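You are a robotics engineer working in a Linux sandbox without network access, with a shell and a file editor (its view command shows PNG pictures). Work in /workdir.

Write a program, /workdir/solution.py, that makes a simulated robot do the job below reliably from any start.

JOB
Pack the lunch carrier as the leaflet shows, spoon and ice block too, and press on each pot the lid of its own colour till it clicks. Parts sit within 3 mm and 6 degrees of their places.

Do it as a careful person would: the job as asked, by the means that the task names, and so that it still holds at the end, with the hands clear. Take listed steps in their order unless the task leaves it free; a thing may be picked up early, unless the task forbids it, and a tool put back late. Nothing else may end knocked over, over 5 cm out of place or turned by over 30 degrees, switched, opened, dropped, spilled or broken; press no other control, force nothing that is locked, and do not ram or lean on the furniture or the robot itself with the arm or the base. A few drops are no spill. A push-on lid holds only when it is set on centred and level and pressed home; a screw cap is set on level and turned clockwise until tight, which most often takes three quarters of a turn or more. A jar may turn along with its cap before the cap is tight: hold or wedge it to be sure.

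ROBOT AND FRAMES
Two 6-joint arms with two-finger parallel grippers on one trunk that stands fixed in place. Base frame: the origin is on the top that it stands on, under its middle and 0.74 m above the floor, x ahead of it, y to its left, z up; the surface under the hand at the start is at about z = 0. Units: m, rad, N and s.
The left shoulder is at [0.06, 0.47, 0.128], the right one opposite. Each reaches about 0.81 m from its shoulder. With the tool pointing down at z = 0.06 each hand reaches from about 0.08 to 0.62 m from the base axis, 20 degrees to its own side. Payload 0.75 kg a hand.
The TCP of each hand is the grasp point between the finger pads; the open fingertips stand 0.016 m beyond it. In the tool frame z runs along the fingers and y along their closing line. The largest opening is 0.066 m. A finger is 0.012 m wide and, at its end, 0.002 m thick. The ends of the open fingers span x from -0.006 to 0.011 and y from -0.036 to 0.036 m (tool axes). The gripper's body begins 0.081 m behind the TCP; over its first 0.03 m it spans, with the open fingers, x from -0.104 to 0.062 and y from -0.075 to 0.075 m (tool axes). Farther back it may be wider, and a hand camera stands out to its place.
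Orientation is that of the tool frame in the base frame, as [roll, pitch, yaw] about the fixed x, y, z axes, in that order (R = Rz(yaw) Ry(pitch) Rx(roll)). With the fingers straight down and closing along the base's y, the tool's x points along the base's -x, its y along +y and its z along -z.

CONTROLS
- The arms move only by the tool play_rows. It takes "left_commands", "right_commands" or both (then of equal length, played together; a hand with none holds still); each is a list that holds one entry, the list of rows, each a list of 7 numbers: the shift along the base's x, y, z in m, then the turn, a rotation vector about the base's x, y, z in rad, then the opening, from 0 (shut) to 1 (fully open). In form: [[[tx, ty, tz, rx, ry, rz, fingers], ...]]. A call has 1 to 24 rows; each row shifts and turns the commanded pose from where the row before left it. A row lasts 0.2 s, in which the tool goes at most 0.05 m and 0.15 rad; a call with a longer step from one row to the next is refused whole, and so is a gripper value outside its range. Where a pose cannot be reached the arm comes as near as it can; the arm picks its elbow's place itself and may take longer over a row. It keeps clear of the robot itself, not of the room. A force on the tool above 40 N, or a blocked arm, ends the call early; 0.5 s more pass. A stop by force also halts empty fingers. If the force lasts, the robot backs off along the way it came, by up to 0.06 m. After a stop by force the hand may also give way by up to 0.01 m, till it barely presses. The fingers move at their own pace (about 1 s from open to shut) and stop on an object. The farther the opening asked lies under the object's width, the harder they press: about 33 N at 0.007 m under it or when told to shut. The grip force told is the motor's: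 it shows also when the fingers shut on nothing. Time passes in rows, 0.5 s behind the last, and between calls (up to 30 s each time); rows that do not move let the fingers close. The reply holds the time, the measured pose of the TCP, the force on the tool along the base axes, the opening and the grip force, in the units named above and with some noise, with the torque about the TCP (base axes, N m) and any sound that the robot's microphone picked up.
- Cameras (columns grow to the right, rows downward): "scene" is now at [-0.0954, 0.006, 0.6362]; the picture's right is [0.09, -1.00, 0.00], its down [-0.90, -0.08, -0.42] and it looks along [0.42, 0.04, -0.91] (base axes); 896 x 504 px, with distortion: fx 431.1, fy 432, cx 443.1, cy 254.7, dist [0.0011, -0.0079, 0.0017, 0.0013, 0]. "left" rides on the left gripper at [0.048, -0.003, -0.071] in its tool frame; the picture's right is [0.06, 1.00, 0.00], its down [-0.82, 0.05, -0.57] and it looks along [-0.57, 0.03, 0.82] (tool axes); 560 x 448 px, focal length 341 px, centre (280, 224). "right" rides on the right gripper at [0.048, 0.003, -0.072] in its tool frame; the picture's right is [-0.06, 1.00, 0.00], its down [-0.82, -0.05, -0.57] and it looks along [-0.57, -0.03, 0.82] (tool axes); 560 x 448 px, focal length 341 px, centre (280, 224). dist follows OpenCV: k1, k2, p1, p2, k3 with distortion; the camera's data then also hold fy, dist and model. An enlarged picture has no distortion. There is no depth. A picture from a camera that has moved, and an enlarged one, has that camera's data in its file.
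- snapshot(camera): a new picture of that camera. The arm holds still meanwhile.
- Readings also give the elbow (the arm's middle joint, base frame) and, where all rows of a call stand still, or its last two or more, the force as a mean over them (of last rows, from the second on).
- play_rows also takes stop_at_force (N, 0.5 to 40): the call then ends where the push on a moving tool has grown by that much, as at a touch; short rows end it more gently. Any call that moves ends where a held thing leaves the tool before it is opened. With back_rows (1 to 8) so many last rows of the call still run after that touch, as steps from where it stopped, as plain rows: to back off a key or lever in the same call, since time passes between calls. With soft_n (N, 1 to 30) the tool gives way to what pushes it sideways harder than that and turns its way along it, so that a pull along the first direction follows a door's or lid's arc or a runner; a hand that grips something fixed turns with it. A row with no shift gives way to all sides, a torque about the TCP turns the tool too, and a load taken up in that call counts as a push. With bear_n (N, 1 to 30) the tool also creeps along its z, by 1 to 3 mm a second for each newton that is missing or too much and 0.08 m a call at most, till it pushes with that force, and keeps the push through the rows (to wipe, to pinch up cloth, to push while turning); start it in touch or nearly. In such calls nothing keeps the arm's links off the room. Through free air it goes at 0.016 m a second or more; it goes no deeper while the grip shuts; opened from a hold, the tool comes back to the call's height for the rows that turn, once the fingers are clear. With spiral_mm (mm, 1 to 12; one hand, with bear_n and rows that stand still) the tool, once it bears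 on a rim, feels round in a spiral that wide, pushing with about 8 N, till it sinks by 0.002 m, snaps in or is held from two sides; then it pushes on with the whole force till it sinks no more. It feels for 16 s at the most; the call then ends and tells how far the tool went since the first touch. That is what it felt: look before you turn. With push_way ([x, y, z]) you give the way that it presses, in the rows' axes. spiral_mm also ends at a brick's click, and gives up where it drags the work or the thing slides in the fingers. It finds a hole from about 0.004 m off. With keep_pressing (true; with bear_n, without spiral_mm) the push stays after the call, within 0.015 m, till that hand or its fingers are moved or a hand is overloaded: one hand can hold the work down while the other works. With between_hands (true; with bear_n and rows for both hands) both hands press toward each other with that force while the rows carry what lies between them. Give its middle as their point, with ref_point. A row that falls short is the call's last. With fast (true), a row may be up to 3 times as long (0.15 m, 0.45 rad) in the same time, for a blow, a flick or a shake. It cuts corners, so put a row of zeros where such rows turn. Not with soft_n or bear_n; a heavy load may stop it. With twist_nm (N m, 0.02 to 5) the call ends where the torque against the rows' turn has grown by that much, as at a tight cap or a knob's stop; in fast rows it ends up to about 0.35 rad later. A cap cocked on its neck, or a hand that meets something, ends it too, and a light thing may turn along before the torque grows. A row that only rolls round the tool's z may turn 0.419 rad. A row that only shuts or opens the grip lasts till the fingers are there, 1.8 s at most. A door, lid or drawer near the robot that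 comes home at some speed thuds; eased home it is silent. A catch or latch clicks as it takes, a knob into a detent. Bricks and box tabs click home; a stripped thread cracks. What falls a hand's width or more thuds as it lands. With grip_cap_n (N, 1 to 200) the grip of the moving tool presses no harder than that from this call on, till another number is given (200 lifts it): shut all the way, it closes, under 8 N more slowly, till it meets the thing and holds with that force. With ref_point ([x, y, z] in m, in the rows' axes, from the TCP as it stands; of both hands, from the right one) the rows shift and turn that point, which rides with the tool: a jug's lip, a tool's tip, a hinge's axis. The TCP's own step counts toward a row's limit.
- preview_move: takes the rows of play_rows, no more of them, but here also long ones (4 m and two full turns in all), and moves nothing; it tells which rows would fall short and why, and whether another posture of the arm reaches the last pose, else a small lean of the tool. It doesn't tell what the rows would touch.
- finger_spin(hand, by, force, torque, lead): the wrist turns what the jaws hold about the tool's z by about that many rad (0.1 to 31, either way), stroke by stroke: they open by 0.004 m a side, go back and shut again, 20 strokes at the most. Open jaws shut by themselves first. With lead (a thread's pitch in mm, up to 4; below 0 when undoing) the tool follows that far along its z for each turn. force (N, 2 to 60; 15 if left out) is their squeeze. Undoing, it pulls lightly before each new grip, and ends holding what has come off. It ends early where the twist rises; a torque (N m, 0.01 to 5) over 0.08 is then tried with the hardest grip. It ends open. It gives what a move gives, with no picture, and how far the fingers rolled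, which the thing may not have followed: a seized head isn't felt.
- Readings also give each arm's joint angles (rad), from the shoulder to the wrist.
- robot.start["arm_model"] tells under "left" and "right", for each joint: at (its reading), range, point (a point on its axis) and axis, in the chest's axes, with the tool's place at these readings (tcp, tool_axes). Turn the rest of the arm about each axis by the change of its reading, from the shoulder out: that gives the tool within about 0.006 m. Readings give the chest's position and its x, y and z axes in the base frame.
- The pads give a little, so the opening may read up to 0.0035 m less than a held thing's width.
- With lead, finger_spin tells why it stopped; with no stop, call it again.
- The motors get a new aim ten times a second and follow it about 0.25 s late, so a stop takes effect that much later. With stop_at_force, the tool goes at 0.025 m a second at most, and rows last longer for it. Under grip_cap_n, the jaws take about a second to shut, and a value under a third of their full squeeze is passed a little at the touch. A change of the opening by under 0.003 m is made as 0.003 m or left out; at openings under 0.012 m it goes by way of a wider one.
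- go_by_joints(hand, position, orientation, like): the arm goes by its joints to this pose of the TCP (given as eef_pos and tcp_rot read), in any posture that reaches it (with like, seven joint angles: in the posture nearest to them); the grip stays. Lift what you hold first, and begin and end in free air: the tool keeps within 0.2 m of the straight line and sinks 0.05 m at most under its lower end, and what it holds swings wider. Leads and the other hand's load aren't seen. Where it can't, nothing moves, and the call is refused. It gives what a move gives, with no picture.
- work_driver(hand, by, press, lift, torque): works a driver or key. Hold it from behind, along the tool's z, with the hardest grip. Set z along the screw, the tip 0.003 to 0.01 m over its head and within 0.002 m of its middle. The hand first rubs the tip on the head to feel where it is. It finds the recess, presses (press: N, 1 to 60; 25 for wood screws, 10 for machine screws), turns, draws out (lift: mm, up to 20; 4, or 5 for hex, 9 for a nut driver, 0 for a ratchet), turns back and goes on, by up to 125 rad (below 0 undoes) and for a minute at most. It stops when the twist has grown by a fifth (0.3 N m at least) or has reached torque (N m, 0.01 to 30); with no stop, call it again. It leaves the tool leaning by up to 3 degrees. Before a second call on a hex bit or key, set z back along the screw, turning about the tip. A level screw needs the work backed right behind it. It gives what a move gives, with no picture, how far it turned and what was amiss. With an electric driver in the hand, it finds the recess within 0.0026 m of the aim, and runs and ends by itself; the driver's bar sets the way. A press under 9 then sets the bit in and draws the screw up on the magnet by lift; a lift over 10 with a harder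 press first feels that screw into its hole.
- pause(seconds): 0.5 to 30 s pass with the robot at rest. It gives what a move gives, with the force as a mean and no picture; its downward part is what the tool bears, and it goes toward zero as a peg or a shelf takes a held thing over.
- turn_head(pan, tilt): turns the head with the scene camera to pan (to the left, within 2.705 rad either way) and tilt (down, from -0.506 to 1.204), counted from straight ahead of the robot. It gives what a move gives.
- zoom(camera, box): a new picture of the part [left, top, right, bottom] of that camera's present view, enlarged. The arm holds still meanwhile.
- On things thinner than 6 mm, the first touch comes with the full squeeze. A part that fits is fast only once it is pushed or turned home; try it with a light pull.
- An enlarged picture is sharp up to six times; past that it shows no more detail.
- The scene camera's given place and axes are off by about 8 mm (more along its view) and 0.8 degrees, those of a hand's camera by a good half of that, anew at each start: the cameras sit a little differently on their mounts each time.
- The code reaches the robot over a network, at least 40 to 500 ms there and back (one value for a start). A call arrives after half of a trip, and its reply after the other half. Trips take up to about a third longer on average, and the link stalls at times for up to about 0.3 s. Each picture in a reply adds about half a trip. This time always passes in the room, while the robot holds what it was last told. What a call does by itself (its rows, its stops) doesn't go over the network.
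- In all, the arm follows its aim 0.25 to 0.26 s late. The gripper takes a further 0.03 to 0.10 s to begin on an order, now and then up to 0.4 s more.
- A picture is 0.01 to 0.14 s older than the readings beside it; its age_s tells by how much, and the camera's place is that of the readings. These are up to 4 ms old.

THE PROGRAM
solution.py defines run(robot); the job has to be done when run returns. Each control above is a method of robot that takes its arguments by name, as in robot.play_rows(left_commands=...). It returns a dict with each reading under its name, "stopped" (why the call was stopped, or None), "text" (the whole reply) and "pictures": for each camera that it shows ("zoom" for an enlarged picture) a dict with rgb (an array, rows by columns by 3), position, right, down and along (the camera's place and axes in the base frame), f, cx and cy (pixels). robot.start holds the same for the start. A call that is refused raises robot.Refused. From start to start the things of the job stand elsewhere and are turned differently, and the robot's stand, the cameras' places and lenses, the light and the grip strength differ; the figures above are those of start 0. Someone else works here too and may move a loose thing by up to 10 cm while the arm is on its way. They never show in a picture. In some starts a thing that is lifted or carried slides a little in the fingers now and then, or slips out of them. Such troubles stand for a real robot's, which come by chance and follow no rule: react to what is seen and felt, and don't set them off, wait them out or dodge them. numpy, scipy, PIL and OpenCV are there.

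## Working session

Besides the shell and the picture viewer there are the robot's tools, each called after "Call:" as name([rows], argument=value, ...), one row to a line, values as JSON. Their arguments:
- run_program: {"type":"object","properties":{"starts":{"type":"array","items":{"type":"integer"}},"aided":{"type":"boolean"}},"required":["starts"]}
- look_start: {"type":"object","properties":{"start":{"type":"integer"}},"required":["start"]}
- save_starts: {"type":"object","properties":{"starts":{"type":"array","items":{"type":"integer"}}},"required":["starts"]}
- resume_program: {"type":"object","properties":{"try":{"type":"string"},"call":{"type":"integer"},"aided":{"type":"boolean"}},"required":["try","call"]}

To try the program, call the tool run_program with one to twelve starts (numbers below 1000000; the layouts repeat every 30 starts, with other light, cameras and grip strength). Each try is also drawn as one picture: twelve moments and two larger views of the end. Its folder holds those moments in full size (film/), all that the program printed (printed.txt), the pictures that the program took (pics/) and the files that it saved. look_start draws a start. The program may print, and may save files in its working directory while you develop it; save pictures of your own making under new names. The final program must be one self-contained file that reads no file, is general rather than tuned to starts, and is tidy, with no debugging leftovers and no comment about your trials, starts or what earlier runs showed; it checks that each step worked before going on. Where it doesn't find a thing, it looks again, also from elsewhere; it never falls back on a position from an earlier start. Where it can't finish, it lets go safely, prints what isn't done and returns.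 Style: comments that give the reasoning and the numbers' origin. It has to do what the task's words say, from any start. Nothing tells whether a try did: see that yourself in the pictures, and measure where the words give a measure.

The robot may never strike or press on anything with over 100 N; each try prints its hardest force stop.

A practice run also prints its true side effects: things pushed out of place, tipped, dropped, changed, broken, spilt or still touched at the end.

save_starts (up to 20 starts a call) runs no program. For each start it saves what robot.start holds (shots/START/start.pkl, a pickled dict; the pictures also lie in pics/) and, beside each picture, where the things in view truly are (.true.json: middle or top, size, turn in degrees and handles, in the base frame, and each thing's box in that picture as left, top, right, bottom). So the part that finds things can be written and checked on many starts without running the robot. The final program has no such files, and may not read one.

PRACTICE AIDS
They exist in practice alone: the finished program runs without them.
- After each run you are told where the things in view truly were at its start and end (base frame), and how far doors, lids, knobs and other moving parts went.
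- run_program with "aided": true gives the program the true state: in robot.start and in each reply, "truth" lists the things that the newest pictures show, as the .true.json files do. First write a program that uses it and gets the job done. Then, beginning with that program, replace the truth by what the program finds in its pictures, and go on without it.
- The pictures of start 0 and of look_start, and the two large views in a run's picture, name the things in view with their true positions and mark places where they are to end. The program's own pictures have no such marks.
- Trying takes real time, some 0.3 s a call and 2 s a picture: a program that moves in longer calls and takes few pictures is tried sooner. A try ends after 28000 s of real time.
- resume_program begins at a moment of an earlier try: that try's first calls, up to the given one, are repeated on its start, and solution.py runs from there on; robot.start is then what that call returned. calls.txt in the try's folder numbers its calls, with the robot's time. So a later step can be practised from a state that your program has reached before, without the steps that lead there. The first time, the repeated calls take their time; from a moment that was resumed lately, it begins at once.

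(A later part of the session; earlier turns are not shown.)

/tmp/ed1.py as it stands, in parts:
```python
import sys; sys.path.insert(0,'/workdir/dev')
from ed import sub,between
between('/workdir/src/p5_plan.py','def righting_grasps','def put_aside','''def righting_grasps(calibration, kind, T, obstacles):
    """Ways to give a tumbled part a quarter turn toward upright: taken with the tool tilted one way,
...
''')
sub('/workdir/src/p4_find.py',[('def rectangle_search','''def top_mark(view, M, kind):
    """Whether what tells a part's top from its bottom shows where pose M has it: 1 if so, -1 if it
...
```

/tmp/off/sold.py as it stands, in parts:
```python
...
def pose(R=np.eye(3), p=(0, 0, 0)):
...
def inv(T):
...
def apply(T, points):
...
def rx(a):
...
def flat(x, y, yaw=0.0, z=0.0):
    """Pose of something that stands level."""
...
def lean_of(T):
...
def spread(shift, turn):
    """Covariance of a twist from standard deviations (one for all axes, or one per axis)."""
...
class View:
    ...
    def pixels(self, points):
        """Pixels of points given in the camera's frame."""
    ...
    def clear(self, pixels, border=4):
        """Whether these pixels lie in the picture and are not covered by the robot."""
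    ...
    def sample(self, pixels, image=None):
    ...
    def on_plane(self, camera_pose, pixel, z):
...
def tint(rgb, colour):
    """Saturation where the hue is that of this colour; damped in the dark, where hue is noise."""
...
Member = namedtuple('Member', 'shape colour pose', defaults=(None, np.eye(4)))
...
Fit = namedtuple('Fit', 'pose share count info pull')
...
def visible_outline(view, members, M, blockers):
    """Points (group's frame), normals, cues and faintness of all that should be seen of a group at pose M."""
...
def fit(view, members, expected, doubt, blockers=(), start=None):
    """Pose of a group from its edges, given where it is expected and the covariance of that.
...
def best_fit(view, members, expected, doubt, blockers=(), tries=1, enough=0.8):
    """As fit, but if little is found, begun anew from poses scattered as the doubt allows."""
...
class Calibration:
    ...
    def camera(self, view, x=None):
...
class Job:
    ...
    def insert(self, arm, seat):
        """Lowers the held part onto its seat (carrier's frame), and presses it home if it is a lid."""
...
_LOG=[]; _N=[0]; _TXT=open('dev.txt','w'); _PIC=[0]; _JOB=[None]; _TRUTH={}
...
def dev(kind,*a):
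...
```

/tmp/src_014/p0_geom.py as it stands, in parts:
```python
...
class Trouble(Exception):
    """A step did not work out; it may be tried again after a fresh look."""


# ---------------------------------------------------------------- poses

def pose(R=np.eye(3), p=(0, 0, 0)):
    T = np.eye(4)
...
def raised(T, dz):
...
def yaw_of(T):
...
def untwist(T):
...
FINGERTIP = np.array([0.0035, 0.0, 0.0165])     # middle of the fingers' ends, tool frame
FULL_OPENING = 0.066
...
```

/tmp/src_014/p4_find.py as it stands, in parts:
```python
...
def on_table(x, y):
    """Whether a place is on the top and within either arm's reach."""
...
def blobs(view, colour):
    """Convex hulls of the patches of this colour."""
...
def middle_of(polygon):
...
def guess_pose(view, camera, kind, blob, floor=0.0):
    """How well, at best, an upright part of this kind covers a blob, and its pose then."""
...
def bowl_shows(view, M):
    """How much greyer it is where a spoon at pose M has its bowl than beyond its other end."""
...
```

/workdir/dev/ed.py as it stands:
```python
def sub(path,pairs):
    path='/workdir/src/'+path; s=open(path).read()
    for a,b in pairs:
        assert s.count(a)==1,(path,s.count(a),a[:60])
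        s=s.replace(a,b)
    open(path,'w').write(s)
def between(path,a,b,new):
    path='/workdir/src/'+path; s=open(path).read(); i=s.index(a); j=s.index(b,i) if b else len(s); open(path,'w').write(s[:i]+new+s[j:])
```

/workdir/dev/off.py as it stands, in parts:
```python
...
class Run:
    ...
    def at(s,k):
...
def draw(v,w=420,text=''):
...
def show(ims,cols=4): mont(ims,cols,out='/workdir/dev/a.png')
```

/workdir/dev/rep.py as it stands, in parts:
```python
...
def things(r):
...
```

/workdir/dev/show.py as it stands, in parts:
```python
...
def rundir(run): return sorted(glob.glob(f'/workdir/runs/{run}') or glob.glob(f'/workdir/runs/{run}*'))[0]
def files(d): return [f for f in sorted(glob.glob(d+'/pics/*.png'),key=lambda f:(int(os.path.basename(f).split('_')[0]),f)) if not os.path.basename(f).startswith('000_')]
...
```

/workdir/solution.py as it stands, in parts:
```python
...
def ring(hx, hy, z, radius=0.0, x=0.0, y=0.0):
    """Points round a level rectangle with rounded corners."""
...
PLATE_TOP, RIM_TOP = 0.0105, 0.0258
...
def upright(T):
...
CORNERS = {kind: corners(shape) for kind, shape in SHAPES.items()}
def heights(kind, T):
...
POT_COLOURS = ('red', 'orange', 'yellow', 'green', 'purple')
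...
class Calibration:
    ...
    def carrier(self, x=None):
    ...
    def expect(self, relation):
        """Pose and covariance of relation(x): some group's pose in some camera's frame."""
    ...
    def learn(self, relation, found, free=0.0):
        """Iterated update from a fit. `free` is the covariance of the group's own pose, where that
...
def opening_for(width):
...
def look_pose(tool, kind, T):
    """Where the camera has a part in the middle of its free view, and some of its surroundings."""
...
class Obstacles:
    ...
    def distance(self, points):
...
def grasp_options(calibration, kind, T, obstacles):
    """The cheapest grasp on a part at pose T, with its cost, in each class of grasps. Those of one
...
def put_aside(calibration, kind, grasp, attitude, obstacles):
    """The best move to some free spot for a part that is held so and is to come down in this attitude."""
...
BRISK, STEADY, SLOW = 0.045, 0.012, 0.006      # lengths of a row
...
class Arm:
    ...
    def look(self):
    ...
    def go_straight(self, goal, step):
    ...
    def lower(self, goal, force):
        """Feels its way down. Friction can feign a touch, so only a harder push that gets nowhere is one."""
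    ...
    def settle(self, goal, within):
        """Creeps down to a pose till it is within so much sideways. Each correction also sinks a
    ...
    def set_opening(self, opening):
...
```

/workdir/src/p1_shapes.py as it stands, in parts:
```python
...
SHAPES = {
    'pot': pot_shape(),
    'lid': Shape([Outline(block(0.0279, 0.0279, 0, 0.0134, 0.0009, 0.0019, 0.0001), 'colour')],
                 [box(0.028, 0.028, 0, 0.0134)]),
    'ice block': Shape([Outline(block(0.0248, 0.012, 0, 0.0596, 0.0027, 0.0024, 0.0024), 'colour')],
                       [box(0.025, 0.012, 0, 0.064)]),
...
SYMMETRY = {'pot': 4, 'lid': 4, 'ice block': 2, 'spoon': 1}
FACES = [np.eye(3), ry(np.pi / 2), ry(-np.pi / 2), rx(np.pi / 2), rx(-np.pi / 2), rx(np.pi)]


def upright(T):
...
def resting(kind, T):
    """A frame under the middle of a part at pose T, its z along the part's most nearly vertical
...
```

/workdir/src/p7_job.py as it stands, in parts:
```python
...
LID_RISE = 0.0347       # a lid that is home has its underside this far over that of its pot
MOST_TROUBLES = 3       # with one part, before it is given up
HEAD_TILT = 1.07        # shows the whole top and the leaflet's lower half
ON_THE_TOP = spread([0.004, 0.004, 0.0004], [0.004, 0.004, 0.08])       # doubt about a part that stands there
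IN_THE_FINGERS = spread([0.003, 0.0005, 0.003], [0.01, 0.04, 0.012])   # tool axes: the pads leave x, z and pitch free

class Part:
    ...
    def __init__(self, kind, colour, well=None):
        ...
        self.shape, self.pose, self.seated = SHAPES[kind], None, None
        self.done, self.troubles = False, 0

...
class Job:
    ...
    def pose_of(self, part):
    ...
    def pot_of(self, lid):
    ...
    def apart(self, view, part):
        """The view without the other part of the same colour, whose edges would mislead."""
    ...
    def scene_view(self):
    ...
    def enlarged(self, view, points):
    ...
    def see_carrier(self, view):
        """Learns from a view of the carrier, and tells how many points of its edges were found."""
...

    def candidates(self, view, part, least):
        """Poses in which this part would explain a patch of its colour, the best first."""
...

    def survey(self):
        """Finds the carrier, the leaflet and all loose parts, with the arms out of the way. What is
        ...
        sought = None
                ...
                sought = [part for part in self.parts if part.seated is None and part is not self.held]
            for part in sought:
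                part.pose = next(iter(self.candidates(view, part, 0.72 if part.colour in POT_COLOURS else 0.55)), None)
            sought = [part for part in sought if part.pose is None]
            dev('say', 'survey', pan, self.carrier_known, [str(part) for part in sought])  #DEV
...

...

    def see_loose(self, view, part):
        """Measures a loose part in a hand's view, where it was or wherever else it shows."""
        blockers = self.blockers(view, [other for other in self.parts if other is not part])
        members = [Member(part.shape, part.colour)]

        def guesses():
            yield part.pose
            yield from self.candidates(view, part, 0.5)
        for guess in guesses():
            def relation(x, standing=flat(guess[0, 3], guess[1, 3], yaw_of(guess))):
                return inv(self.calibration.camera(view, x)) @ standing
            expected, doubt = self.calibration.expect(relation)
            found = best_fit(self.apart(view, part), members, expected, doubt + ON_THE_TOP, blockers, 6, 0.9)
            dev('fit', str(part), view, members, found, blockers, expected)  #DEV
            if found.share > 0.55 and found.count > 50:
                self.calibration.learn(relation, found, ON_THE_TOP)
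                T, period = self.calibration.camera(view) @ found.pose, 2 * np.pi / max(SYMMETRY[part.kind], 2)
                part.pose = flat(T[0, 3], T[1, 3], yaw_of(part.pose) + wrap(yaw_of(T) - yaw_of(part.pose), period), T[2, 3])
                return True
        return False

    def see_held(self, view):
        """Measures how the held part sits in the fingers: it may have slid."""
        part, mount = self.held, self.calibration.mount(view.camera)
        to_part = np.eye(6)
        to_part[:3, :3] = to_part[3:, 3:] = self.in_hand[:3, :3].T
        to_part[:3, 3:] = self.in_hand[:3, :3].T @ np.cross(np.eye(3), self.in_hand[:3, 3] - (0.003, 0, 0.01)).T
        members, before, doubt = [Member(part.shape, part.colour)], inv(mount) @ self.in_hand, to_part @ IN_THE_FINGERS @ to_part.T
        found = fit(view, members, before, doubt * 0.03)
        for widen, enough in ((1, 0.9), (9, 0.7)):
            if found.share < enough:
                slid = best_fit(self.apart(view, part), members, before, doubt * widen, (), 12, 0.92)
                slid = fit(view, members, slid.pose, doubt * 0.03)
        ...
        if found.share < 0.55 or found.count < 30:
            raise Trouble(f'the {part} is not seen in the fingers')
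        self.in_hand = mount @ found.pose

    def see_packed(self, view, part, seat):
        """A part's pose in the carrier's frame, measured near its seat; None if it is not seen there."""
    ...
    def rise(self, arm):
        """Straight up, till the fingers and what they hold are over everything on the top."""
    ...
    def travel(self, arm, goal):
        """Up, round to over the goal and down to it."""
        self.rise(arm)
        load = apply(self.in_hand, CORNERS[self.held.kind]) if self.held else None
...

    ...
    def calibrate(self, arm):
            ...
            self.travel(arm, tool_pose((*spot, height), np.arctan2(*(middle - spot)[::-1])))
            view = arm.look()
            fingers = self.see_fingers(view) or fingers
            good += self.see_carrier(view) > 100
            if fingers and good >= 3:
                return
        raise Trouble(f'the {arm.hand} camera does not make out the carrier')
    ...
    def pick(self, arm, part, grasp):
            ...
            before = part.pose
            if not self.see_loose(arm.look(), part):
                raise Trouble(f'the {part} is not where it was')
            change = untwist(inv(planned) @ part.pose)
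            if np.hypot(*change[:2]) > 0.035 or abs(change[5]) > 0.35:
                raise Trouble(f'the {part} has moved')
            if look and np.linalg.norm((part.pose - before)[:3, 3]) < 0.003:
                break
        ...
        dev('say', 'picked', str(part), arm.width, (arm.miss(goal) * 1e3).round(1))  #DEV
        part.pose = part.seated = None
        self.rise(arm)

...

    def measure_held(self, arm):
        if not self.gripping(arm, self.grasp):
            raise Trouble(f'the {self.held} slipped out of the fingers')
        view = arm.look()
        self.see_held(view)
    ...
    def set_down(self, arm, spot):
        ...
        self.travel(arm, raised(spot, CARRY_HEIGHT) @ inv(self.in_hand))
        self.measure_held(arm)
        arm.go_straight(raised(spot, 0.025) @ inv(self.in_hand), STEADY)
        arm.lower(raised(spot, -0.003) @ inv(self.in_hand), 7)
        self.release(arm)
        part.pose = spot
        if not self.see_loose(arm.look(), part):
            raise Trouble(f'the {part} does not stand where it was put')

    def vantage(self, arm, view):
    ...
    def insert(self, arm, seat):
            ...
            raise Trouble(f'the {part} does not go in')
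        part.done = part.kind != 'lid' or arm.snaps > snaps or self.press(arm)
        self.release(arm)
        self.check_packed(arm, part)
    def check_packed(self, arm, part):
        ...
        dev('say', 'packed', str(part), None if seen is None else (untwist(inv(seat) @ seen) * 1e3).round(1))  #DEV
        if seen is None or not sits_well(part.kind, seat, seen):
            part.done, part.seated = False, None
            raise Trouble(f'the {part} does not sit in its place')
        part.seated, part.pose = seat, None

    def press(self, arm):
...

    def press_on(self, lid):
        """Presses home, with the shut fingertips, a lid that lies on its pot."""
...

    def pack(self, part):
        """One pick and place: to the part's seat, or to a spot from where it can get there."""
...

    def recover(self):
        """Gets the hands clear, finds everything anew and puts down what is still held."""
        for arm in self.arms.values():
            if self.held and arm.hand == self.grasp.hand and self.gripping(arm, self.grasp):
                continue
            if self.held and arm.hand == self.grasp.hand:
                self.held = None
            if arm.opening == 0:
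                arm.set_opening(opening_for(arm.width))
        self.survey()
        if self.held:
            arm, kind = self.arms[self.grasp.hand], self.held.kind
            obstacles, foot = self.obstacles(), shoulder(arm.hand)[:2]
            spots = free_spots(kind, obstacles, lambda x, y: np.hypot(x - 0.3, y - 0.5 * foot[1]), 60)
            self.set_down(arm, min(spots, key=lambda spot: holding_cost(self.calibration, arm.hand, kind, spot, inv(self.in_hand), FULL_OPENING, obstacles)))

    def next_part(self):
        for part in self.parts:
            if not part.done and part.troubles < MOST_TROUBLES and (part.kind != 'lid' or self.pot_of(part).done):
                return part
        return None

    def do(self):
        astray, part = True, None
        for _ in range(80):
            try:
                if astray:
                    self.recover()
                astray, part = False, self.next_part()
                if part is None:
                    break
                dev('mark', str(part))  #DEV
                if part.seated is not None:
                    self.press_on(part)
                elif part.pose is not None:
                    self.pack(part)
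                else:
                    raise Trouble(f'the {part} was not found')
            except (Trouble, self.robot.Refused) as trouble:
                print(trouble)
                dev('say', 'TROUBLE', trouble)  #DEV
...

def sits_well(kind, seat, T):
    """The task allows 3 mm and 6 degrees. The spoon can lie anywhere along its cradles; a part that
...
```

```bash
cd /workdir; sed -i "s#/workdir/src/p5_plan.py#p5_plan.py#; s#/workdir/src/p4_find.py#p4_find.py#" /tmp/ed1.py; python /tmp/ed1.py; cat > /tmp/ed2.py <<'E'
import sys; sys.path.insert(0,'/workdir/dev')
from ed import sub,between
sub('p1_shapes.py',[('''rx(-np.pi / 2), rx(np.pi)]
''','''rx(-np.pi / 2), rx(np.pi)]
RESTS = {'pot': (0, 3, 5), 'lid': (0, 3, 5), 'ice block': (0, 1, 3), 'spoon': (0,)}      # faces that can be uppermost
''')])
sub('p4_find.py',[('def rectangle_search','''def locate(view, camera, kind, colour, pixel, floor, doubt, blockers):
    """Merit and pose of a part that shows at this pixel, whichever way up it lies on about this floor."""
    best = 0.0, None
    for face in RESTS[kind]:
        frame, half = resting(kind, pose(FACES[face].T))
        members, spot = [Member(SHAPES[kind], colour, inv(frame))], view.on_plane(camera, pixel, floor + half[2])
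        square = SYMMETRY[kind] == 4 and face in (0, 5)
        for yaw in np.radians(np.arange(0, 90 if square else 360, 22.5)):
            found = fit(view, members, inv(camera) @ flat(*spot[:2], yaw, floor), doubt, blockers)
            if found.share > 0.55 and found.count > 30:
                M = found.pose @ inv(frame)
                merit = found.count * found.share * 1.3 ** top_mark(view, M, kind) * (1.15 if face == 0 else 1)
                dev('hyp', face, yaw, found, merit)  #DEV
                best = max(best, (merit, camera @ M), key=lambda option: option[0])
    return best


def rectangle_search''')])
E
python /tmp/ed2.py
cat > dev/t_loc.py <<'E'
from off import *
import time
NAME={'orange':'carrot pot','green':'pea pot','purple':'plum pot','yellow':'mango pot','red':'beetroot pot'}
def tname(p): return {'pot':NAME.get(p.colour),'lid':p.colour+' pot lid','spoon':'feeding spoon','ice block':'ice block'}[p.kind]
H=[];TELL=[]
_d=sold.dev
def d2(kind,*a):
    if kind=='hyp': H.append(a)
    elif kind=='tell': TELL.append(a[0])
    else: _d(kind,*a)
sold.dev=d2
LOST=spread([0.008,0.008,0.0008],[0.006,0.006,0.2])
def overlay(v,j,p,T,text):
    M=inv(j.calibration.camera(v))@T; sold._LOG.clear()
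    f=Fit(M,0,1,0,0); _d('fit',str(p),v,[Member(p.shape,p.colour)],f,[],M); im=draw(v,336,text)
    px=(v.pixels(apply(M,[[0,0,.02],[0,0,.07]]))*336/v.size[0]).astype(int); cv2.arrowedLine(im,tuple(px[0]),tuple(px[1]),(0,0,255),1); return im
if __name__=='__main__':
  ims=[]
  for name in ('016_start8','016_start14','016_start11'):
    R=Run(name); ks=[k for k in sorted(R.views)][-8:]; ks=[k for k in ks if R.views[k][4]['f']>600]
    for k in ks:
        j,v=R.at(k); cam=j.calibration.camera(v); c=v.on_plane(cam,v.size/2,.02)
        p=min((p for p in j.parts if p.pose is not None),key=lambda p:np.linalg.norm(p.pose[:2,3]-c[:2]))
        tr=R.calls[max(R.calls)][4]['truth']; t=[t for t in tr if t['name']==tname(p)]
        bl=blobs(v,p.colour)
        if not bl: print(name,k,p,'no blob'); continue
        b=min(bl,key=lambda b:np.linalg.norm(middle_of(b)-v.size/2)); H.clear(); TELL.clear(); t0=time.time()
        m,T=locate(v,cam,p.kind,p.colour,middle_of(b),0,LOST,[])
        per={}
        for f,y,fo,me in H:
            if me>per.get(f,(0,))[0]: per[f]=(round(me),fo.count,round(fo.share,2))
        print(name,k,p,t and t[0]['tilt'],None if T is None else round(np.degrees(lean_of(T))),per,round(time.time()-t0,1),np.round(sorted(set(np.round(TELL,2))),2))
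        if T is not None: ims.append(overlay(v,j,p,T,''))
  show(ims,4)
E
cd dev; python t_loc.py
```

```text
016_start8 28 orange pot 90 90 {3: (196, 151, np.float64(1.0))} 0.8 [-0.1  0.1]
016_start8 29 green pot 90 90 {3: (107, 85, np.float64(0.97))} 1.0 [-0.05  0.03  0.06]
016_start8 30 orange lid 0 0 {0: (302, 203, np.float64(1.0)), 5: (203, 204, np.float64(1.0))} 0.7 [0.07]
016_start8 31 green lid 0 0 {0: (256, 198, np.float64(0.86)), 5: (169, 197, np.float64(0.86))} 0.4 [0.12]
016_start8 32 purple lid 90 90 {3: (195, 207, np.float64(0.94))} 0.4 [0.01]
016_start8 33 pink spoon 0 0 {0: (262, 178, np.float64(0.98))} 0.2 []
016_start8 34 blue ice block 90 90 {1: (230, 188, np.float64(0.94))} 0.8 []
016_start14 28 orange pot 90 90 {3: (286, 222, np.float64(0.99))} 0.6 [-0.04 -0.02  0.02]
016_start14 29 green pot 90 90 {3: (54, 47, np.float64(0.89))} 0.6 [-0.04  0.02  0.03]
016_start14 30 orange lid 0 0 {0: (289, 193, np.float64(1.0)), 5: (193, 193, np.float64(1.0))} 0.4 [0.06]
016_start14 31 green lid 0 0 {0: (354, 238, np.float64(1.0)), 5: (233, 236, np.float64(0.99))} 0.4 [0.11]
016_start14 32 purple lid 90 90 {3: (190, 204, np.float64(0.93))} 0.4 [-0.]
016_start14 33 pink spoon 0 0 {0: (239, 161, np.float64(0.99))} 0.2 []
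016_start14 34 blue ice block 90 90 {1: (77, 124, np.float64(0.62)), 3: (193, 193, np.float64(1.0))} 0.7 []
016_start11 19 green pot 90 90 {3: (58, 50, np.float64(0.89))} 0.5 [-0.03 -0.01  0.01  0.02]
016_start11 20 orange lid 0 0 {0: (287, 192, np.float64(1.0)), 5: (191, 192, np.float64(0.99))} 0.4 [0.06]
016_start11 21 green lid 0 0 {0: (296, 203, np.float64(0.98)), 5: (198, 203, np.float64(0.98))} 0.4 [0.11]
016_start11 22 purple lid 0 0 {0: (277, 187, np.float64(0.99)), 5: (171, 180, np.float64(0.95))} 0.4 [0.06]
016_start11 23 pink spoon 0 0 {0: (244, 165, np.float64(0.99))} 0.2 []
016_start11 24 blue ice block 90 90 {3: (215, 215, np.float64(1.0))} 1.0 []
```

View /workdir/dev/a.png

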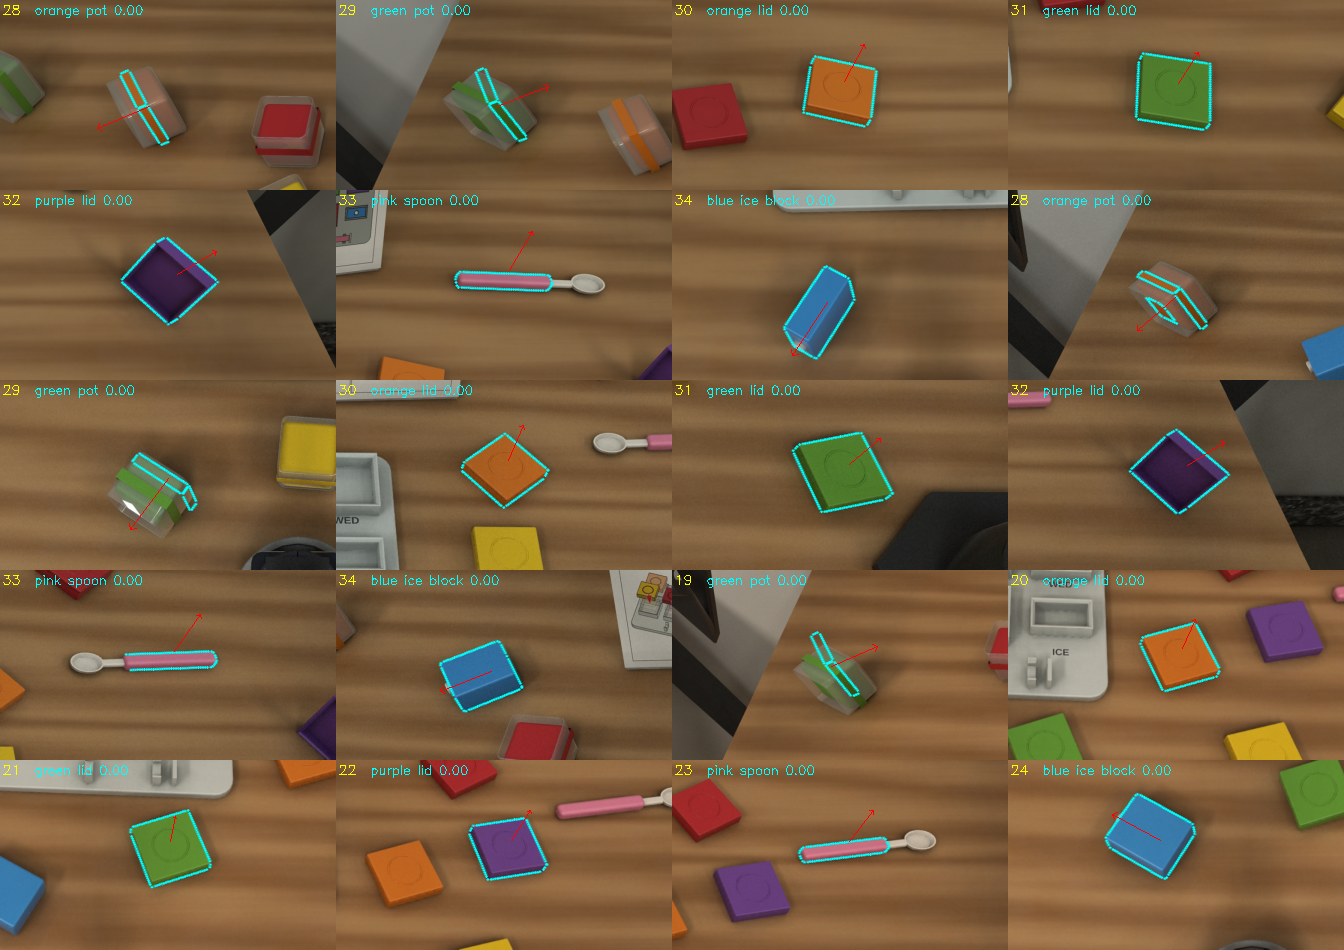

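```bash
cd /workdir; python - <<'E'
import sys; sys.path.insert(0,'/workdir/dev')
from ed import sub,between
sub('p4_find.py',[('found = fit(view, members, inv(camera) @ flat(*spot[:2], yaw, floor), doubt, blockers)',
"found = best_fit(view, members, inv(camera) @ flat(*spot[:2], yaw, floor), doubt, blockers, 8 if kind == 'pot' else 1, np.inf)")])
E
cd dev; sed -i 's/round(fo.share,2))/float(round(fo.share,2)))/' t_loc.py; python t_loc.py | grep pot; python - <<'E'
import cv2,numpy as np,glob
ims=[]
for r,k in (('016_start8',29),('016_start14',29),('016_start11',19),('016_start8',28)):
    from show import files,rundir
    im=cv2.imread(files(rundir(r))[k-1]); ims.append(im[100:404,296:600])
a=cv2.imread('a.png'); b=np.hstack(ims); b=cv2.resize(b,(a.shape[1],int(b.shape[0]*a.shape[1]/b.shape[1])))
cv2.imwrite('a.png',np.vstack([a[:190],a[190:760][::1][190:570],b]))
E
```

```text
016_start8 28 orange pot 90 90 {3: (196, 151, 1.0)} 4.9 [-0.1  0.1]
016_start8 29 green pot 90 90 {3: (110, 89, 0.95)} 6.0 [-0.06 -0.02  0.02  0.03  0.06]
016_start14 28 orange pot 90 90 {3: (286, 222, 0.99)} 4.9 [-0.02 -0.    0.02]
016_start14 29 green pot 90 90 {3: (190, 146, 1.0)} 4.8 [-0.06  0.01  0.03  0.04  0.06]
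016_start11 19 green pot 90 90 {3: (243, 188, 0.99)} 6.3 [-0.01  0.01  0.02  0.05]
```

View /workdir/dev/a.png

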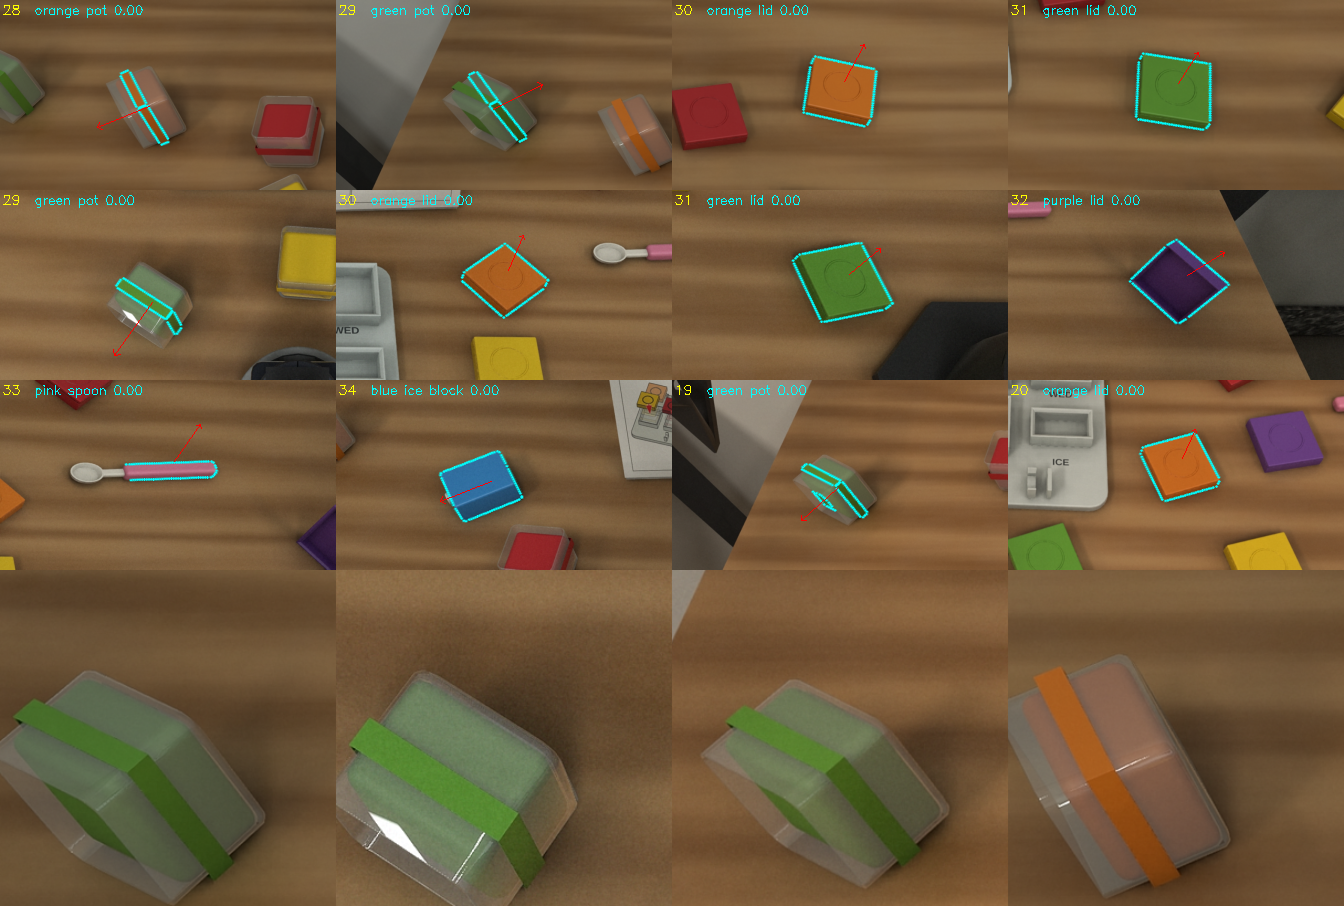

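```bash
cd /workdir; python - <<'E'
import sys; sys.path.insert(0,'/workdir/dev')
from ed import sub,between
between('p4_find.py','def locate(','def rectangle_search','''def slide_onto(view, camera, members, T, level):
    """Shifts a level pose by up to 20 mm, so that the tint (level) drops most across its outline;
    gives that drop and the pose."""
    M = inv(camera) @ T
    points, normals = visible_outline(view, members, M, [])[:2]
    if len(points) < 8:
        return 0.0, T
    step = 0.002 * view.f / M[2, 3]
    shifts = np.array(list(product(range(-10, 11), repeat=2))) * step
    pixels = view.pixels(apply(M, points)) + shifts[:, None]
    drops = (view.sample(pixels - step * normals, level) - view.sample(pixels + step * normals, level)).sum(axis=1)
    spot = view.on_plane(camera, view.pixels(M[:3, 3]) + shifts[drops.argmax()], T[2, 3])
    return drops.max(), pose(T[:3, :3], spot)


def locate(view, camera, kind, colour, pixel, floor, doubt, blockers):
    """Merit and pose of a part that shows at this pixel, whichever way up it lies on about this floor."""
    best, level = (0.0, None), tint(view.rgb, colour)
    for face in RESTS[kind]:
        frame, half = resting(kind, pose(FACES[face].T))
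        members, spot = [Member(SHAPES[kind], colour, inv(frame))], view.on_plane(camera, pixel, floor + half[2])
        yaws = np.radians(np.arange(0, 90 if SYMMETRY[kind] == 4 and face != 3 else 360, 10))
        guesses = [slide_onto(view, camera, members, flat(*spot[:2], yaw, floor), level) for yaw in yaws]
        for _, guess in sorted(guesses, key=lambda guess: -guess[0])[:2 + len(yaws) // 6]:
            found = fit(view, members, inv(camera) @ guess, doubt, blockers)
            if found.share > 0.55 and found.count > 30:
                M = found.pose @ inv(frame)
                merit = found.count * found.share * 1.3 ** top_mark(view, M, kind) * (1.15 if face == 0 else 1)
                dev('hyp', face, 0, found, merit)  #DEV
                best = max(best, (merit, camera @ M), key=lambda option: option[0])
    return best


''')
E
cd dev; sed -i 's/^LOST=.*/LOST=spread([0.003,0.003,0.0008],[0.006,0.006,0.1])/' t_loc.py; python t_loc.py
```

```text
016_start8 28 orange pot 90 90 {3: (196, 151, 1.0)} 0.6 [-0.1  -0.06  0.08  0.1 ]
016_start8 29 green pot 90 90 {3: (295, 227, 1.0)} 0.5 [-0.06 -0.04 -0.02  0.02]
016_start8 30 orange lid 0 0 {0: (302, 203, 1.0), 5: (203, 204, 1.0)} 0.3 [0.07]
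016_start8 31 green lid 0 0 {0: (256, 198, 0.86), 5: (169, 197, 0.86)} 0.3 [0.12]
016_start8 32 purple lid 90 90 {3: (191, 205, 0.93)} 0.3 [-0.01  0.01]
016_start8 33 pink spoon 0 0 {0: (262, 178, 0.98)} 0.2 []
016_start8 34 blue ice block 90 90 {1: (230, 188, 0.94)} 0.6 []
016_start14 28 orange pot 90 90 {3: (286, 222, 0.99)} 0.5 [-0.02  0.02]
016_start14 29 green pot 90 90 {3: (191, 147, 1.0)} 0.5 [-0.06  0.06]
016_start14 30 orange lid 0 0 {0: (289, 193, 1.0), 5: (193, 193, 1.0)} 0.3 [0.06]
016_start14 31 green lid 0 0 {0: (354, 238, 1.0), 5: (233, 236, 0.99)} 0.3 [0.11]
016_start14 32 purple lid 90 90 {3: (191, 205, 0.93)} 0.3 [-0.01  0.  ]
016_start14 33 pink spoon 0 0 {0: (239, 161, 0.99)} 0.1 []
016_start14 34 blue ice block 90 90 {1: (75, 122, 0.61), 3: (193, 193, 1.0)} 0.5 []
016_start11 19 green pot 90 90 {3: (243, 188, 0.99)} 0.5 [-0.07 -0.04  0.02  0.04  0.07]
016_start11 20 orange lid 0 0 {0: (287, 192, 1.0), 5: (193, 193, 1.0)} 0.2 [0.06]
016_start11 21 green lid 0 0 {0: (296, 203, 0.98), 5: (198, 203, 0.98)} 0.3 [0.11]
016_start11 22 purple lid 0 0 {0: (274, 186, 0.98), 5: (168, 178, 0.94)} 0.2 [0.06]
016_start11 23 pink spoon 0 0 {0: (244, 165, 0.99)} 0.1 []
016_start11 24 blue ice block 90 90 {3: (215, 215, 1.0)} 0.5 []
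```

```bash
cd /workdir; cat > /tmp/ed3.py <<'E'
import sys; sys.path.insert(0,'/workdir/dev')
from ed import sub,between
sub('p0_geom.py',[('''after a fresh look."""
''','''after a fresh look."""


class Amiss(Trouble):
    """A part is not where the plan has it, but it has just been measured: only the plan must change."""
''')])
sub('p4_find.py',[('''            if found.share > 0.55 and found.count > 30:
                M = found.pose @ inv(frame)
                merit = found.count * found.share * 1.3 ** top_mark(view, M, kind) * (1.15 if face == 0 else 1)
                dev('hyp', face, 0, found, merit)  #DEV
                best = max(best, (merit, camera @ M), key=lambda option: option[0])
''','''            T = camera @ found.pose @ inv(frame)
            dev('hyp', face, 0, found, merit_of(view, camera, kind, T, found))  #DEV
            best = max(best, (merit_of(view, camera, kind, T, found), T), key=lambda option: option[0])
'''),('def locate(','''def merit_of(view, camera, kind, T, found):
    """For comparing fits of a part; 0 if this one, at pose T, is too poor. Upright is the likeliest."""
    if found.share < 0.55 or found.count < 40:
        return 0.0
    return found.count * found.share * 1.3 ** top_mark(view, inv(camera) @ T, kind) * (1.15 if upright(T) else 1)


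def locate(''')])
sub('p7_job.py',[('MOST_TROUBLES = 3 ','MOST_TROUBLES = 7 '),
('''IN_THE_FINGERS =''','''PERCHED = spread([0.005, 0.005, 0.01], 0.15)       # and about one that has fallen onto something
IN_THE_FINGERS ='''),
('self.done, self.troubles = False, 0','self.clicked, self.done, self.troubles = False, False, 0'),
('''            for part in sought:
                part.pose = next(iter(self.candidates(view, part, 0.72 if part.colour in POT_COLOURS else 0.55)), None)
''','''            places = {part: part.pose for part in sought}
            for part in sought:
                part.pose = None if part.troubles else self.spot_upright(view, part)
            for part in sought:
                if part.pose is None:
                    part.pose = self.spot_fallen(view, part, places[part])
'''),
('''        part.pose = part.seated = None
        self.rise(arm)''','''        self.rise(arm)'''),
])
between('p7_job.py','    def candidates(','    def survey(','''    def spot_upright(self, view, part):
        """The pose in which an upright part best explains a patch of its colour, if well enough."""
        camera = self.calibration.camera(view)
        twins = [self.pose_of(other) for other in self.parts if other.colour == part.colour and other.seated is not None]
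        guesses = [guess_pose(view, camera, part.kind, blob) for blob in blobs(view, part.colour)]
        for score, T in sorted(guesses, key=lambda guess: -guess[0]):
            if score > (0.72 if part.colour in POT_COLOURS else 0.55) and all(np.linalg.norm((T - twin)[:2, 3]) > 0.045 for twin in twins):
                return T @ flat(0, 0, np.pi) if part.kind == 'spoon' and bowl_shows(view, inv(camera) @ T) < 0 else T
        return None

    def spot_fallen(self, view, part, before):
        """A part's pose, however it lies, from enlarged views of where it was and of its colour's patches."""
        camera = self.calibration.camera(view)
        places = [view.on_plane(camera, middle_of(blob), 0.02) for blob in blobs(view, part.colour)]
        places = [place for place in places if on_table(*place[:2])]
        if before is not None:
            places = sorted(places, key=lambda place: np.linalg.norm(place - before[:3, 3])) + [before[:3, 3]]
        best = 0.0, None
        for place in places[:6]:
            if best[0] < 120:
                best = max(best, self.search(self.enlarged(view, place + ring(0.07, 0.07, 0)), part), key=lambda option: option[0])
        return best[1]

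    def search(self, view, part):
        """Merit and pose of the best fit of a part to any patch of its colour, on the top or on other things."""
        camera, obstacles, options = self.calibration.camera(view), self.obstacles(part), [(0.0, None)]
        blockers = self.blockers(view, [other for other in self.parts if other is not part])
        for blob in sorted(blobs(view, part.colour), key=cv2.contourArea)[-4:]:
            pixel = middle_of(blob)
            place = view.on_plane(camera, pixel, 0.03)
            floors = (0, PLATE_TOP, RIM_TOP, 0.05) if obstacles.distance(place[None]) < 0.045 else (0,)
            for floor in floors if on_table(*place[:2]) else ():
                doubt = PERCHED if floor else ON_THE_TOP + spread(0.001, 0.005)
                merit, T = locate(self.apart(view, part), camera, part.kind, part.colour, pixel, floor, doubt, blockers)
                if merit and floor:
                    options.append((0.8 * merit, T))      # the freer fit has it easier
                elif merit and obstacles.distance(apply(T, CORNERS[part.kind])) > -0.003:
                    options.append((merit, T))
        dev('say', 'search', str(part), [(round(m), round(np.degrees(lean_of(T))), T[:3, 3].round(3)) for m, T in options[1:]])  #DEV
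        return max(options, key=lambda option: option[0])

''')
between('p7_job.py','    def see_loose(','    def see_held(','''    def see_loose(self, view, part):
        """Measures a loose part in a hand's view, where it was or wherever and however else it shows."""
        blockers = self.blockers(view, [other for other in self.parts if other is not part])

        def measure(guess):
            frame = resting(part.kind, guess)[0]
            members, under = [Member(part.shape, part.colour, inv(frame))], guess @ frame
            level = under[2, 3] < 0.006 and lean_of(under) < 0.08

            def relation(x):
                return inv(self.calibration.camera(view, x)) @ (flat(*under[:2, 3], yaw_of(under)) if level else under)
            expected, doubt = self.calibration.expect(relation)
            found = best_fit(self.apart(view, part), members, expected, doubt + (ON_THE_TOP if level else PERCHED), blockers, 6, 0.9)
            dev('fit', str(part), view, members, found, blockers, expected)  #DEV
            camera = self.calibration.camera(view)
            return merit_of(view, camera, part.kind, camera @ found.pose @ inv(frame), found), found, frame, level and relation
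        merit, found, frame, relation = measure(part.pose)
        if found.share < 0.8 or part.troubles:
            better, guess = self.search(view, part)
            if better > 1.15 * merit:
                merit, found, frame, relation = measure(guess)
        if not merit:
            raise Trouble(f'the {part} is not where it was')
        if relation:
            self.calibration.learn(relation, found, ON_THE_TOP)
        under = self.calibration.camera(view) @ found.pose
        T = (flat(*under[:2, 3], yaw_of(under), under[2, 3]) if relation else under) @ inv(frame)
        # Of the poses that look alike, the nearest to the old. The spoon's bowl may be out of view.
        alike = [T @ flat(0, 0, yaw) for yaw in np.linspace(0, 2 * np.pi, max(SYMMETRY[part.kind], 2), endpoint=False)]
        part.pose = max(alike, key=lambda T: np.trace(inv(part.pose) @ T))

''')
sub('p7_job.py',[('''        """Measures how the held part sits in the fingers: it may have slid."""''','''        """Measures how the held part sits in the fingers, as it may have slid; tells whether it is seen."""'''),
('''            raise Trouble(f'the {part} is not seen in the fingers')
        self.in_hand = mount @ found.pose
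''','''            return False
        self.in_hand = mount @ found.pose
        return True
'''),
('''            if not self.see_loose(arm.look(), part):
                raise Trouble(f'the {part} is not where it was')
            change = untwist(inv(planned) @ part.pose)
            if np.hypot(*change[:2]) > 0.035 or abs(change[5]) > 0.35:
                raise Trouble(f'the {part} has moved')
''','''            self.see_loose(arm.look(), part)
            change = untwist(inv(planned) @ part.pose)
            if np.linalg.norm(change[:3]) > 0.035 or np.linalg.norm(change[3:]) > 0.35:
                raise Amiss(f'the {part} has moved')
'''),
('''        view = arm.look()
        self.see_held(view)
        return view
''','''        view = arm.look()
        if not self.see_held(view):
            raise Trouble(f'the {self.held} is not seen in the fingers')
        return view
'''),
('''        self.measure_held(arm)
        arm.go_straight(raised(spot, 0.025) @ inv(self.in_hand), STEADY)
        arm.lower(raised(spot, -0.003) @ inv(self.in_hand), 7)
        self.release(arm)
        part.pose = spot
        if not self.see_loose(arm.look(), part):
            raise Trouble(f'the {part} does not stand where it was put')
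''','''        self.check_grip(arm)
        self.see_held(arm.look())
        arm.go_straight(raised(spot, 0.025) @ inv(self.in_hand), STEADY)
        arm.lower(raised(spot, -0.003) @ inv(self.in_hand), 7)
        self.release(arm)
        part.pose = spot
        self.see_loose(arm.look(), part)
'''),
('''    def measure_held(self, arm):
        if not self.gripping(arm, self.grasp):
            raise Trouble(f'the {self.held} slipped out of the fingers')
''','''    def check_grip(self, arm):
        if not self.gripping(arm, self.grasp):
            raise Trouble(f'the {self.held} slipped out of the fingers')

    def measure_held(self, arm):
        self.check_grip(arm)
'''),
("        part.done = part.kind != 'lid' or arm.snaps > snaps or self.press(arm)\n",
 "        if part.kind == 'lid':\n            part.clicked = part.clicked or arm.snaps > snaps or self.press(arm)\n"),
('''        if seen is None or not sits_well(part.kind, seat, seen):
            part.done, part.seated = False, None
            raise Trouble(f'the {part} does not sit in its place')
        part.seated, part.pose = seat, None
''','''        if seen is None or not sits_well(part.kind, seat, seen):
            part.done, part.seated, part.pose = False, None, self.calibration.carrier() @ (seat if seen is None else seen)
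            raise (Trouble if seen is None else Amiss)(f'the {part} does not sit in its place')
        part.done, part.seated, part.pose = part.kind != 'lid' or part.clicked, seat, None
'''),
])
between('p7_job.py','    def press_on(','    def pack(','''    def review(self, part):
        """Checks a packed part from close by. A lid that has not clicked is pressed with the shut fingertips."""
        T = self.pose_of(part)
        options = grasp_options(self.calibration, part.kind, T, self.obstacles(part))
        if not options:
            raise Trouble(f'no arm reaches the {part}')
        grasp = min(options.values(), key=lambda option: option[0])[1]
        arm, outlook = self.take_over(grasp.hand), look_pose(T @ grasp.tool, part.kind, T)
        arm.opening = FULL_OPENING
        self.travel(arm, outlook)
        self.check_packed(arm, part)
        if part.done:
            return
        T, snaps = self.pose_of(part), arm.snaps
        touch = raised(T @ grasp.tool, heights('lid', T).max() - apply(T @ grasp.tool, FINGERTIP)[2])
        arm.set_opening(0)
        arm.settle(raised(touch, 0.008), 0.003)
        arm.lower(raised(touch, -0.003), 8)
        part.clicked = arm.snaps > snaps or self.press(arm)
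        arm.go_straight(outlook, STEADY)
        arm.set_opening(FULL_OPENING)
        self.check_packed(arm, part)
        if not part.done:
            part.seated, part.pose = None, self.pose_of(part)       # to be taken off and set on anew
            raise Amiss(f'the {part} did not click')

    def audit(self):
        """Looks over what is packed with the head's camera. What seems amiss is due for a review."""
        covered = [self.pot_of(part) for part in self.parts if part.kind == 'lid' and part.seated is not None]
        packed = [part for part in self.parts if part.done and part not in covered]
        if not packed:
            return
        for arm in self.arms.values():
            self.park(arm)
        self.robot.turn_head(pan=0, tilt=HEAD_TILT)
        view = self.enlarged(self.scene_view(), apply(self.calibration.carrier(), ring(0.14, 0.12, 0.03)))
        if not self.see_carrier(view):
            raise Trouble('the carrier is not where it was')
        for part in packed:
            seen = self.see_packed(view, part, part.seated)
            dev('say', 'audit', str(part), None if seen is None else (untwist(inv(part.seated) @ seen) * 1e3).round(1))  #DEV
            part.done = seen is not None and sits_well(part.kind, part.seated, seen)

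''')
between('p7_job.py','    def recover(','def sits_well','''    def recover(self):
        """Gets the hands clear, finds everything anew and puts down what is still held."""
        if self.held and not self.gripping(self.arms[self.grasp.hand], self.grasp):
            self.held.pose, self.held = self.arms[self.grasp.hand].tool @ self.in_hand, None
        for arm in self.arms.values():
            if arm.opening == 0 and not self.held:
                arm.set_opening(opening_for(arm.width))
        try:
            self.survey()
        finally:
            if self.held:
                arm, kind = self.arms[self.grasp.hand], self.held.kind
                attitude = inv(resting(kind, arm.tool @ self.in_hand)[0])
                move = put_aside(self.calibration, kind, self.grasp._replace(tool=inv(self.in_hand)), attitude, self.obstacles())
                self.set_down(arm, move.target)

    def next_part(self):
        for part in self.parts:
            if not part.done and part.troubles < MOST_TROUBLES and (part.kind != 'lid' or self.pot_of(part).done):
                return part
        return None

    def do(self):
        """Takes the parts in turn. What is packed is looked over before each new kind of part, and at the end."""
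        astray, audited, troubles = True, 'pot', 0
        for _ in range(100):
            part = None
            try:
                if astray:
                    self.recover()
                astray, part = False, self.next_part()
                due = part and part.kind
                dev('mark', str(part))  #DEV
                if part and part.seated is not None:
                    self.review(part)
                elif due != audited:
                    self.audit()
                    audited = due
                elif part is None:
                    break
                elif part.pose is None:
                    raise Trouble(f'the {part} was not found')
                else:
                    self.pack(part)
            except (Trouble, self.robot.Refused) as trouble:
                print(trouble)
                dev('say', 'TROUBLE', trouble)  #DEV
                astray, troubles = not isinstance(trouble, Amiss), troubles + 1
                if part:
                    part.troubles += 1
                dev('mark', 'trouble')  #DEV
                if troubles > 4 * MOST_TROUBLES and not self.held:
                    break
        try:
            for arm in self.arms.values():
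                self.park(arm)
        except (Trouble, self.robot.Refused) as trouble:
            print(trouble)
        missing = [str(part) for part in self.parts if not part.done] if self.parts else ['everything']
        print('Not done: ' + ', '.join(missing) if missing else 'The carrier is packed.')


''')
E
python /tmp/ed3.py; python dev/build.py; python -m pyflakes solution.py 2>&1 | head; cat dev/t_log.py | head -40
```

```text
python3.13: No module named pyflakes
"""re-run the hand-camera measurements of logged runs against the truth"""
import sys; sys.path.insert(0,'/workdir/dev')
from off import *
import glob,collections
NAME={'orange pot':'carrot pot','green pot':'pea pot','purple pot':'plum pot','yellow pot':'mango pot','red pot':'beetroot pot','blue ice block':'ice block','pink spoon':'feeding spoon'}
def tname(p): return NAME.get(str(p),f'{p.colour} pot lid')
def centre(p,T): return apply(T,[[-.0258,0,.006] if p.kind=='spoon' else [0,0,height_of(p.kind)/2]])[0]
def truth_at(r,k):
    t={}
    for n in range(max(1,r.views[k][1]-3),r.views[k][1]+1):
        T=r.calls[n][4].get('truth') or [] if n in r.calls else []
        t.update({x['name']:x for x in (T['things'] if isinstance(T,dict) else T)})
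    return t
if __name__=='__main__':
  S=collections.defaultdict(list)
  for d in sorted(glob.glob('/workdir/runs/'+sys.argv[1]+'*')):
    r=Run(d.split('/')[-1]); last=(-9,None)
    for k,fs in r.fits.items():
        if r.views[k][3]=='scene': continue
        for kind in sys.argv[2:]:
            e=[e for e in fs if (e[2].startswith('held') if kind=='held' else e[2]=='carrier' if kind=='carrier' else e[2].split()[0] in HUES)]
            if not e: continue
            j,v=r.at(k); tr=truth_at(r,k); tag=f'{r.name[-2:]}:{k}'
            if kind=='carrier':
                if j.held:
                    try: j.see_held(v)
                    except Trouble: pass
                n=j.see_carrier(v); f=lastfits()[-1]; dd=untwist(inv(f[8])@f[7]); S[kind].append((f[5],n,np.hypot(*dd[:2])*1e3))
                if n and (np.hypot(*dd[:2])>.003 or f[5]<.6): print(tag,'carrier',f'{f[5]:.2f} n{f[6]}',np.round(dd*1e3,1),'old',round(e[-1][5],2))
                continue
            p=next(p for p in j.parts if e[0][2].endswith(str(p)))
            if kind=='held':
                if k-last[0]==1: j.in_hand=last[1]
                try: j.see_held(v); ok=True
                except Trouble: ok=False
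                last=k,j.in_hand; T=j.calibration.camera(v)@inv(j.calibration.mount(v.camera))@j.in_hand
            else: ok=j.see_loose(v,p); T=p.pose
            f=lastfits()[-1]; t=tr.get(tname(p))
            if not t: continue
            c=tr['lunch carrier']; err=(apply(inv(j.calibration.carrier()),centre(p,T))-apply(inv(flat(*c['centre'][:2],np.radians(c['yaw']))),t['centre']))*1e3; dt=np.degrees(lean_of(T))-t['tilt']; S[kind+p.kind].append((f[5],*err,dt))
```

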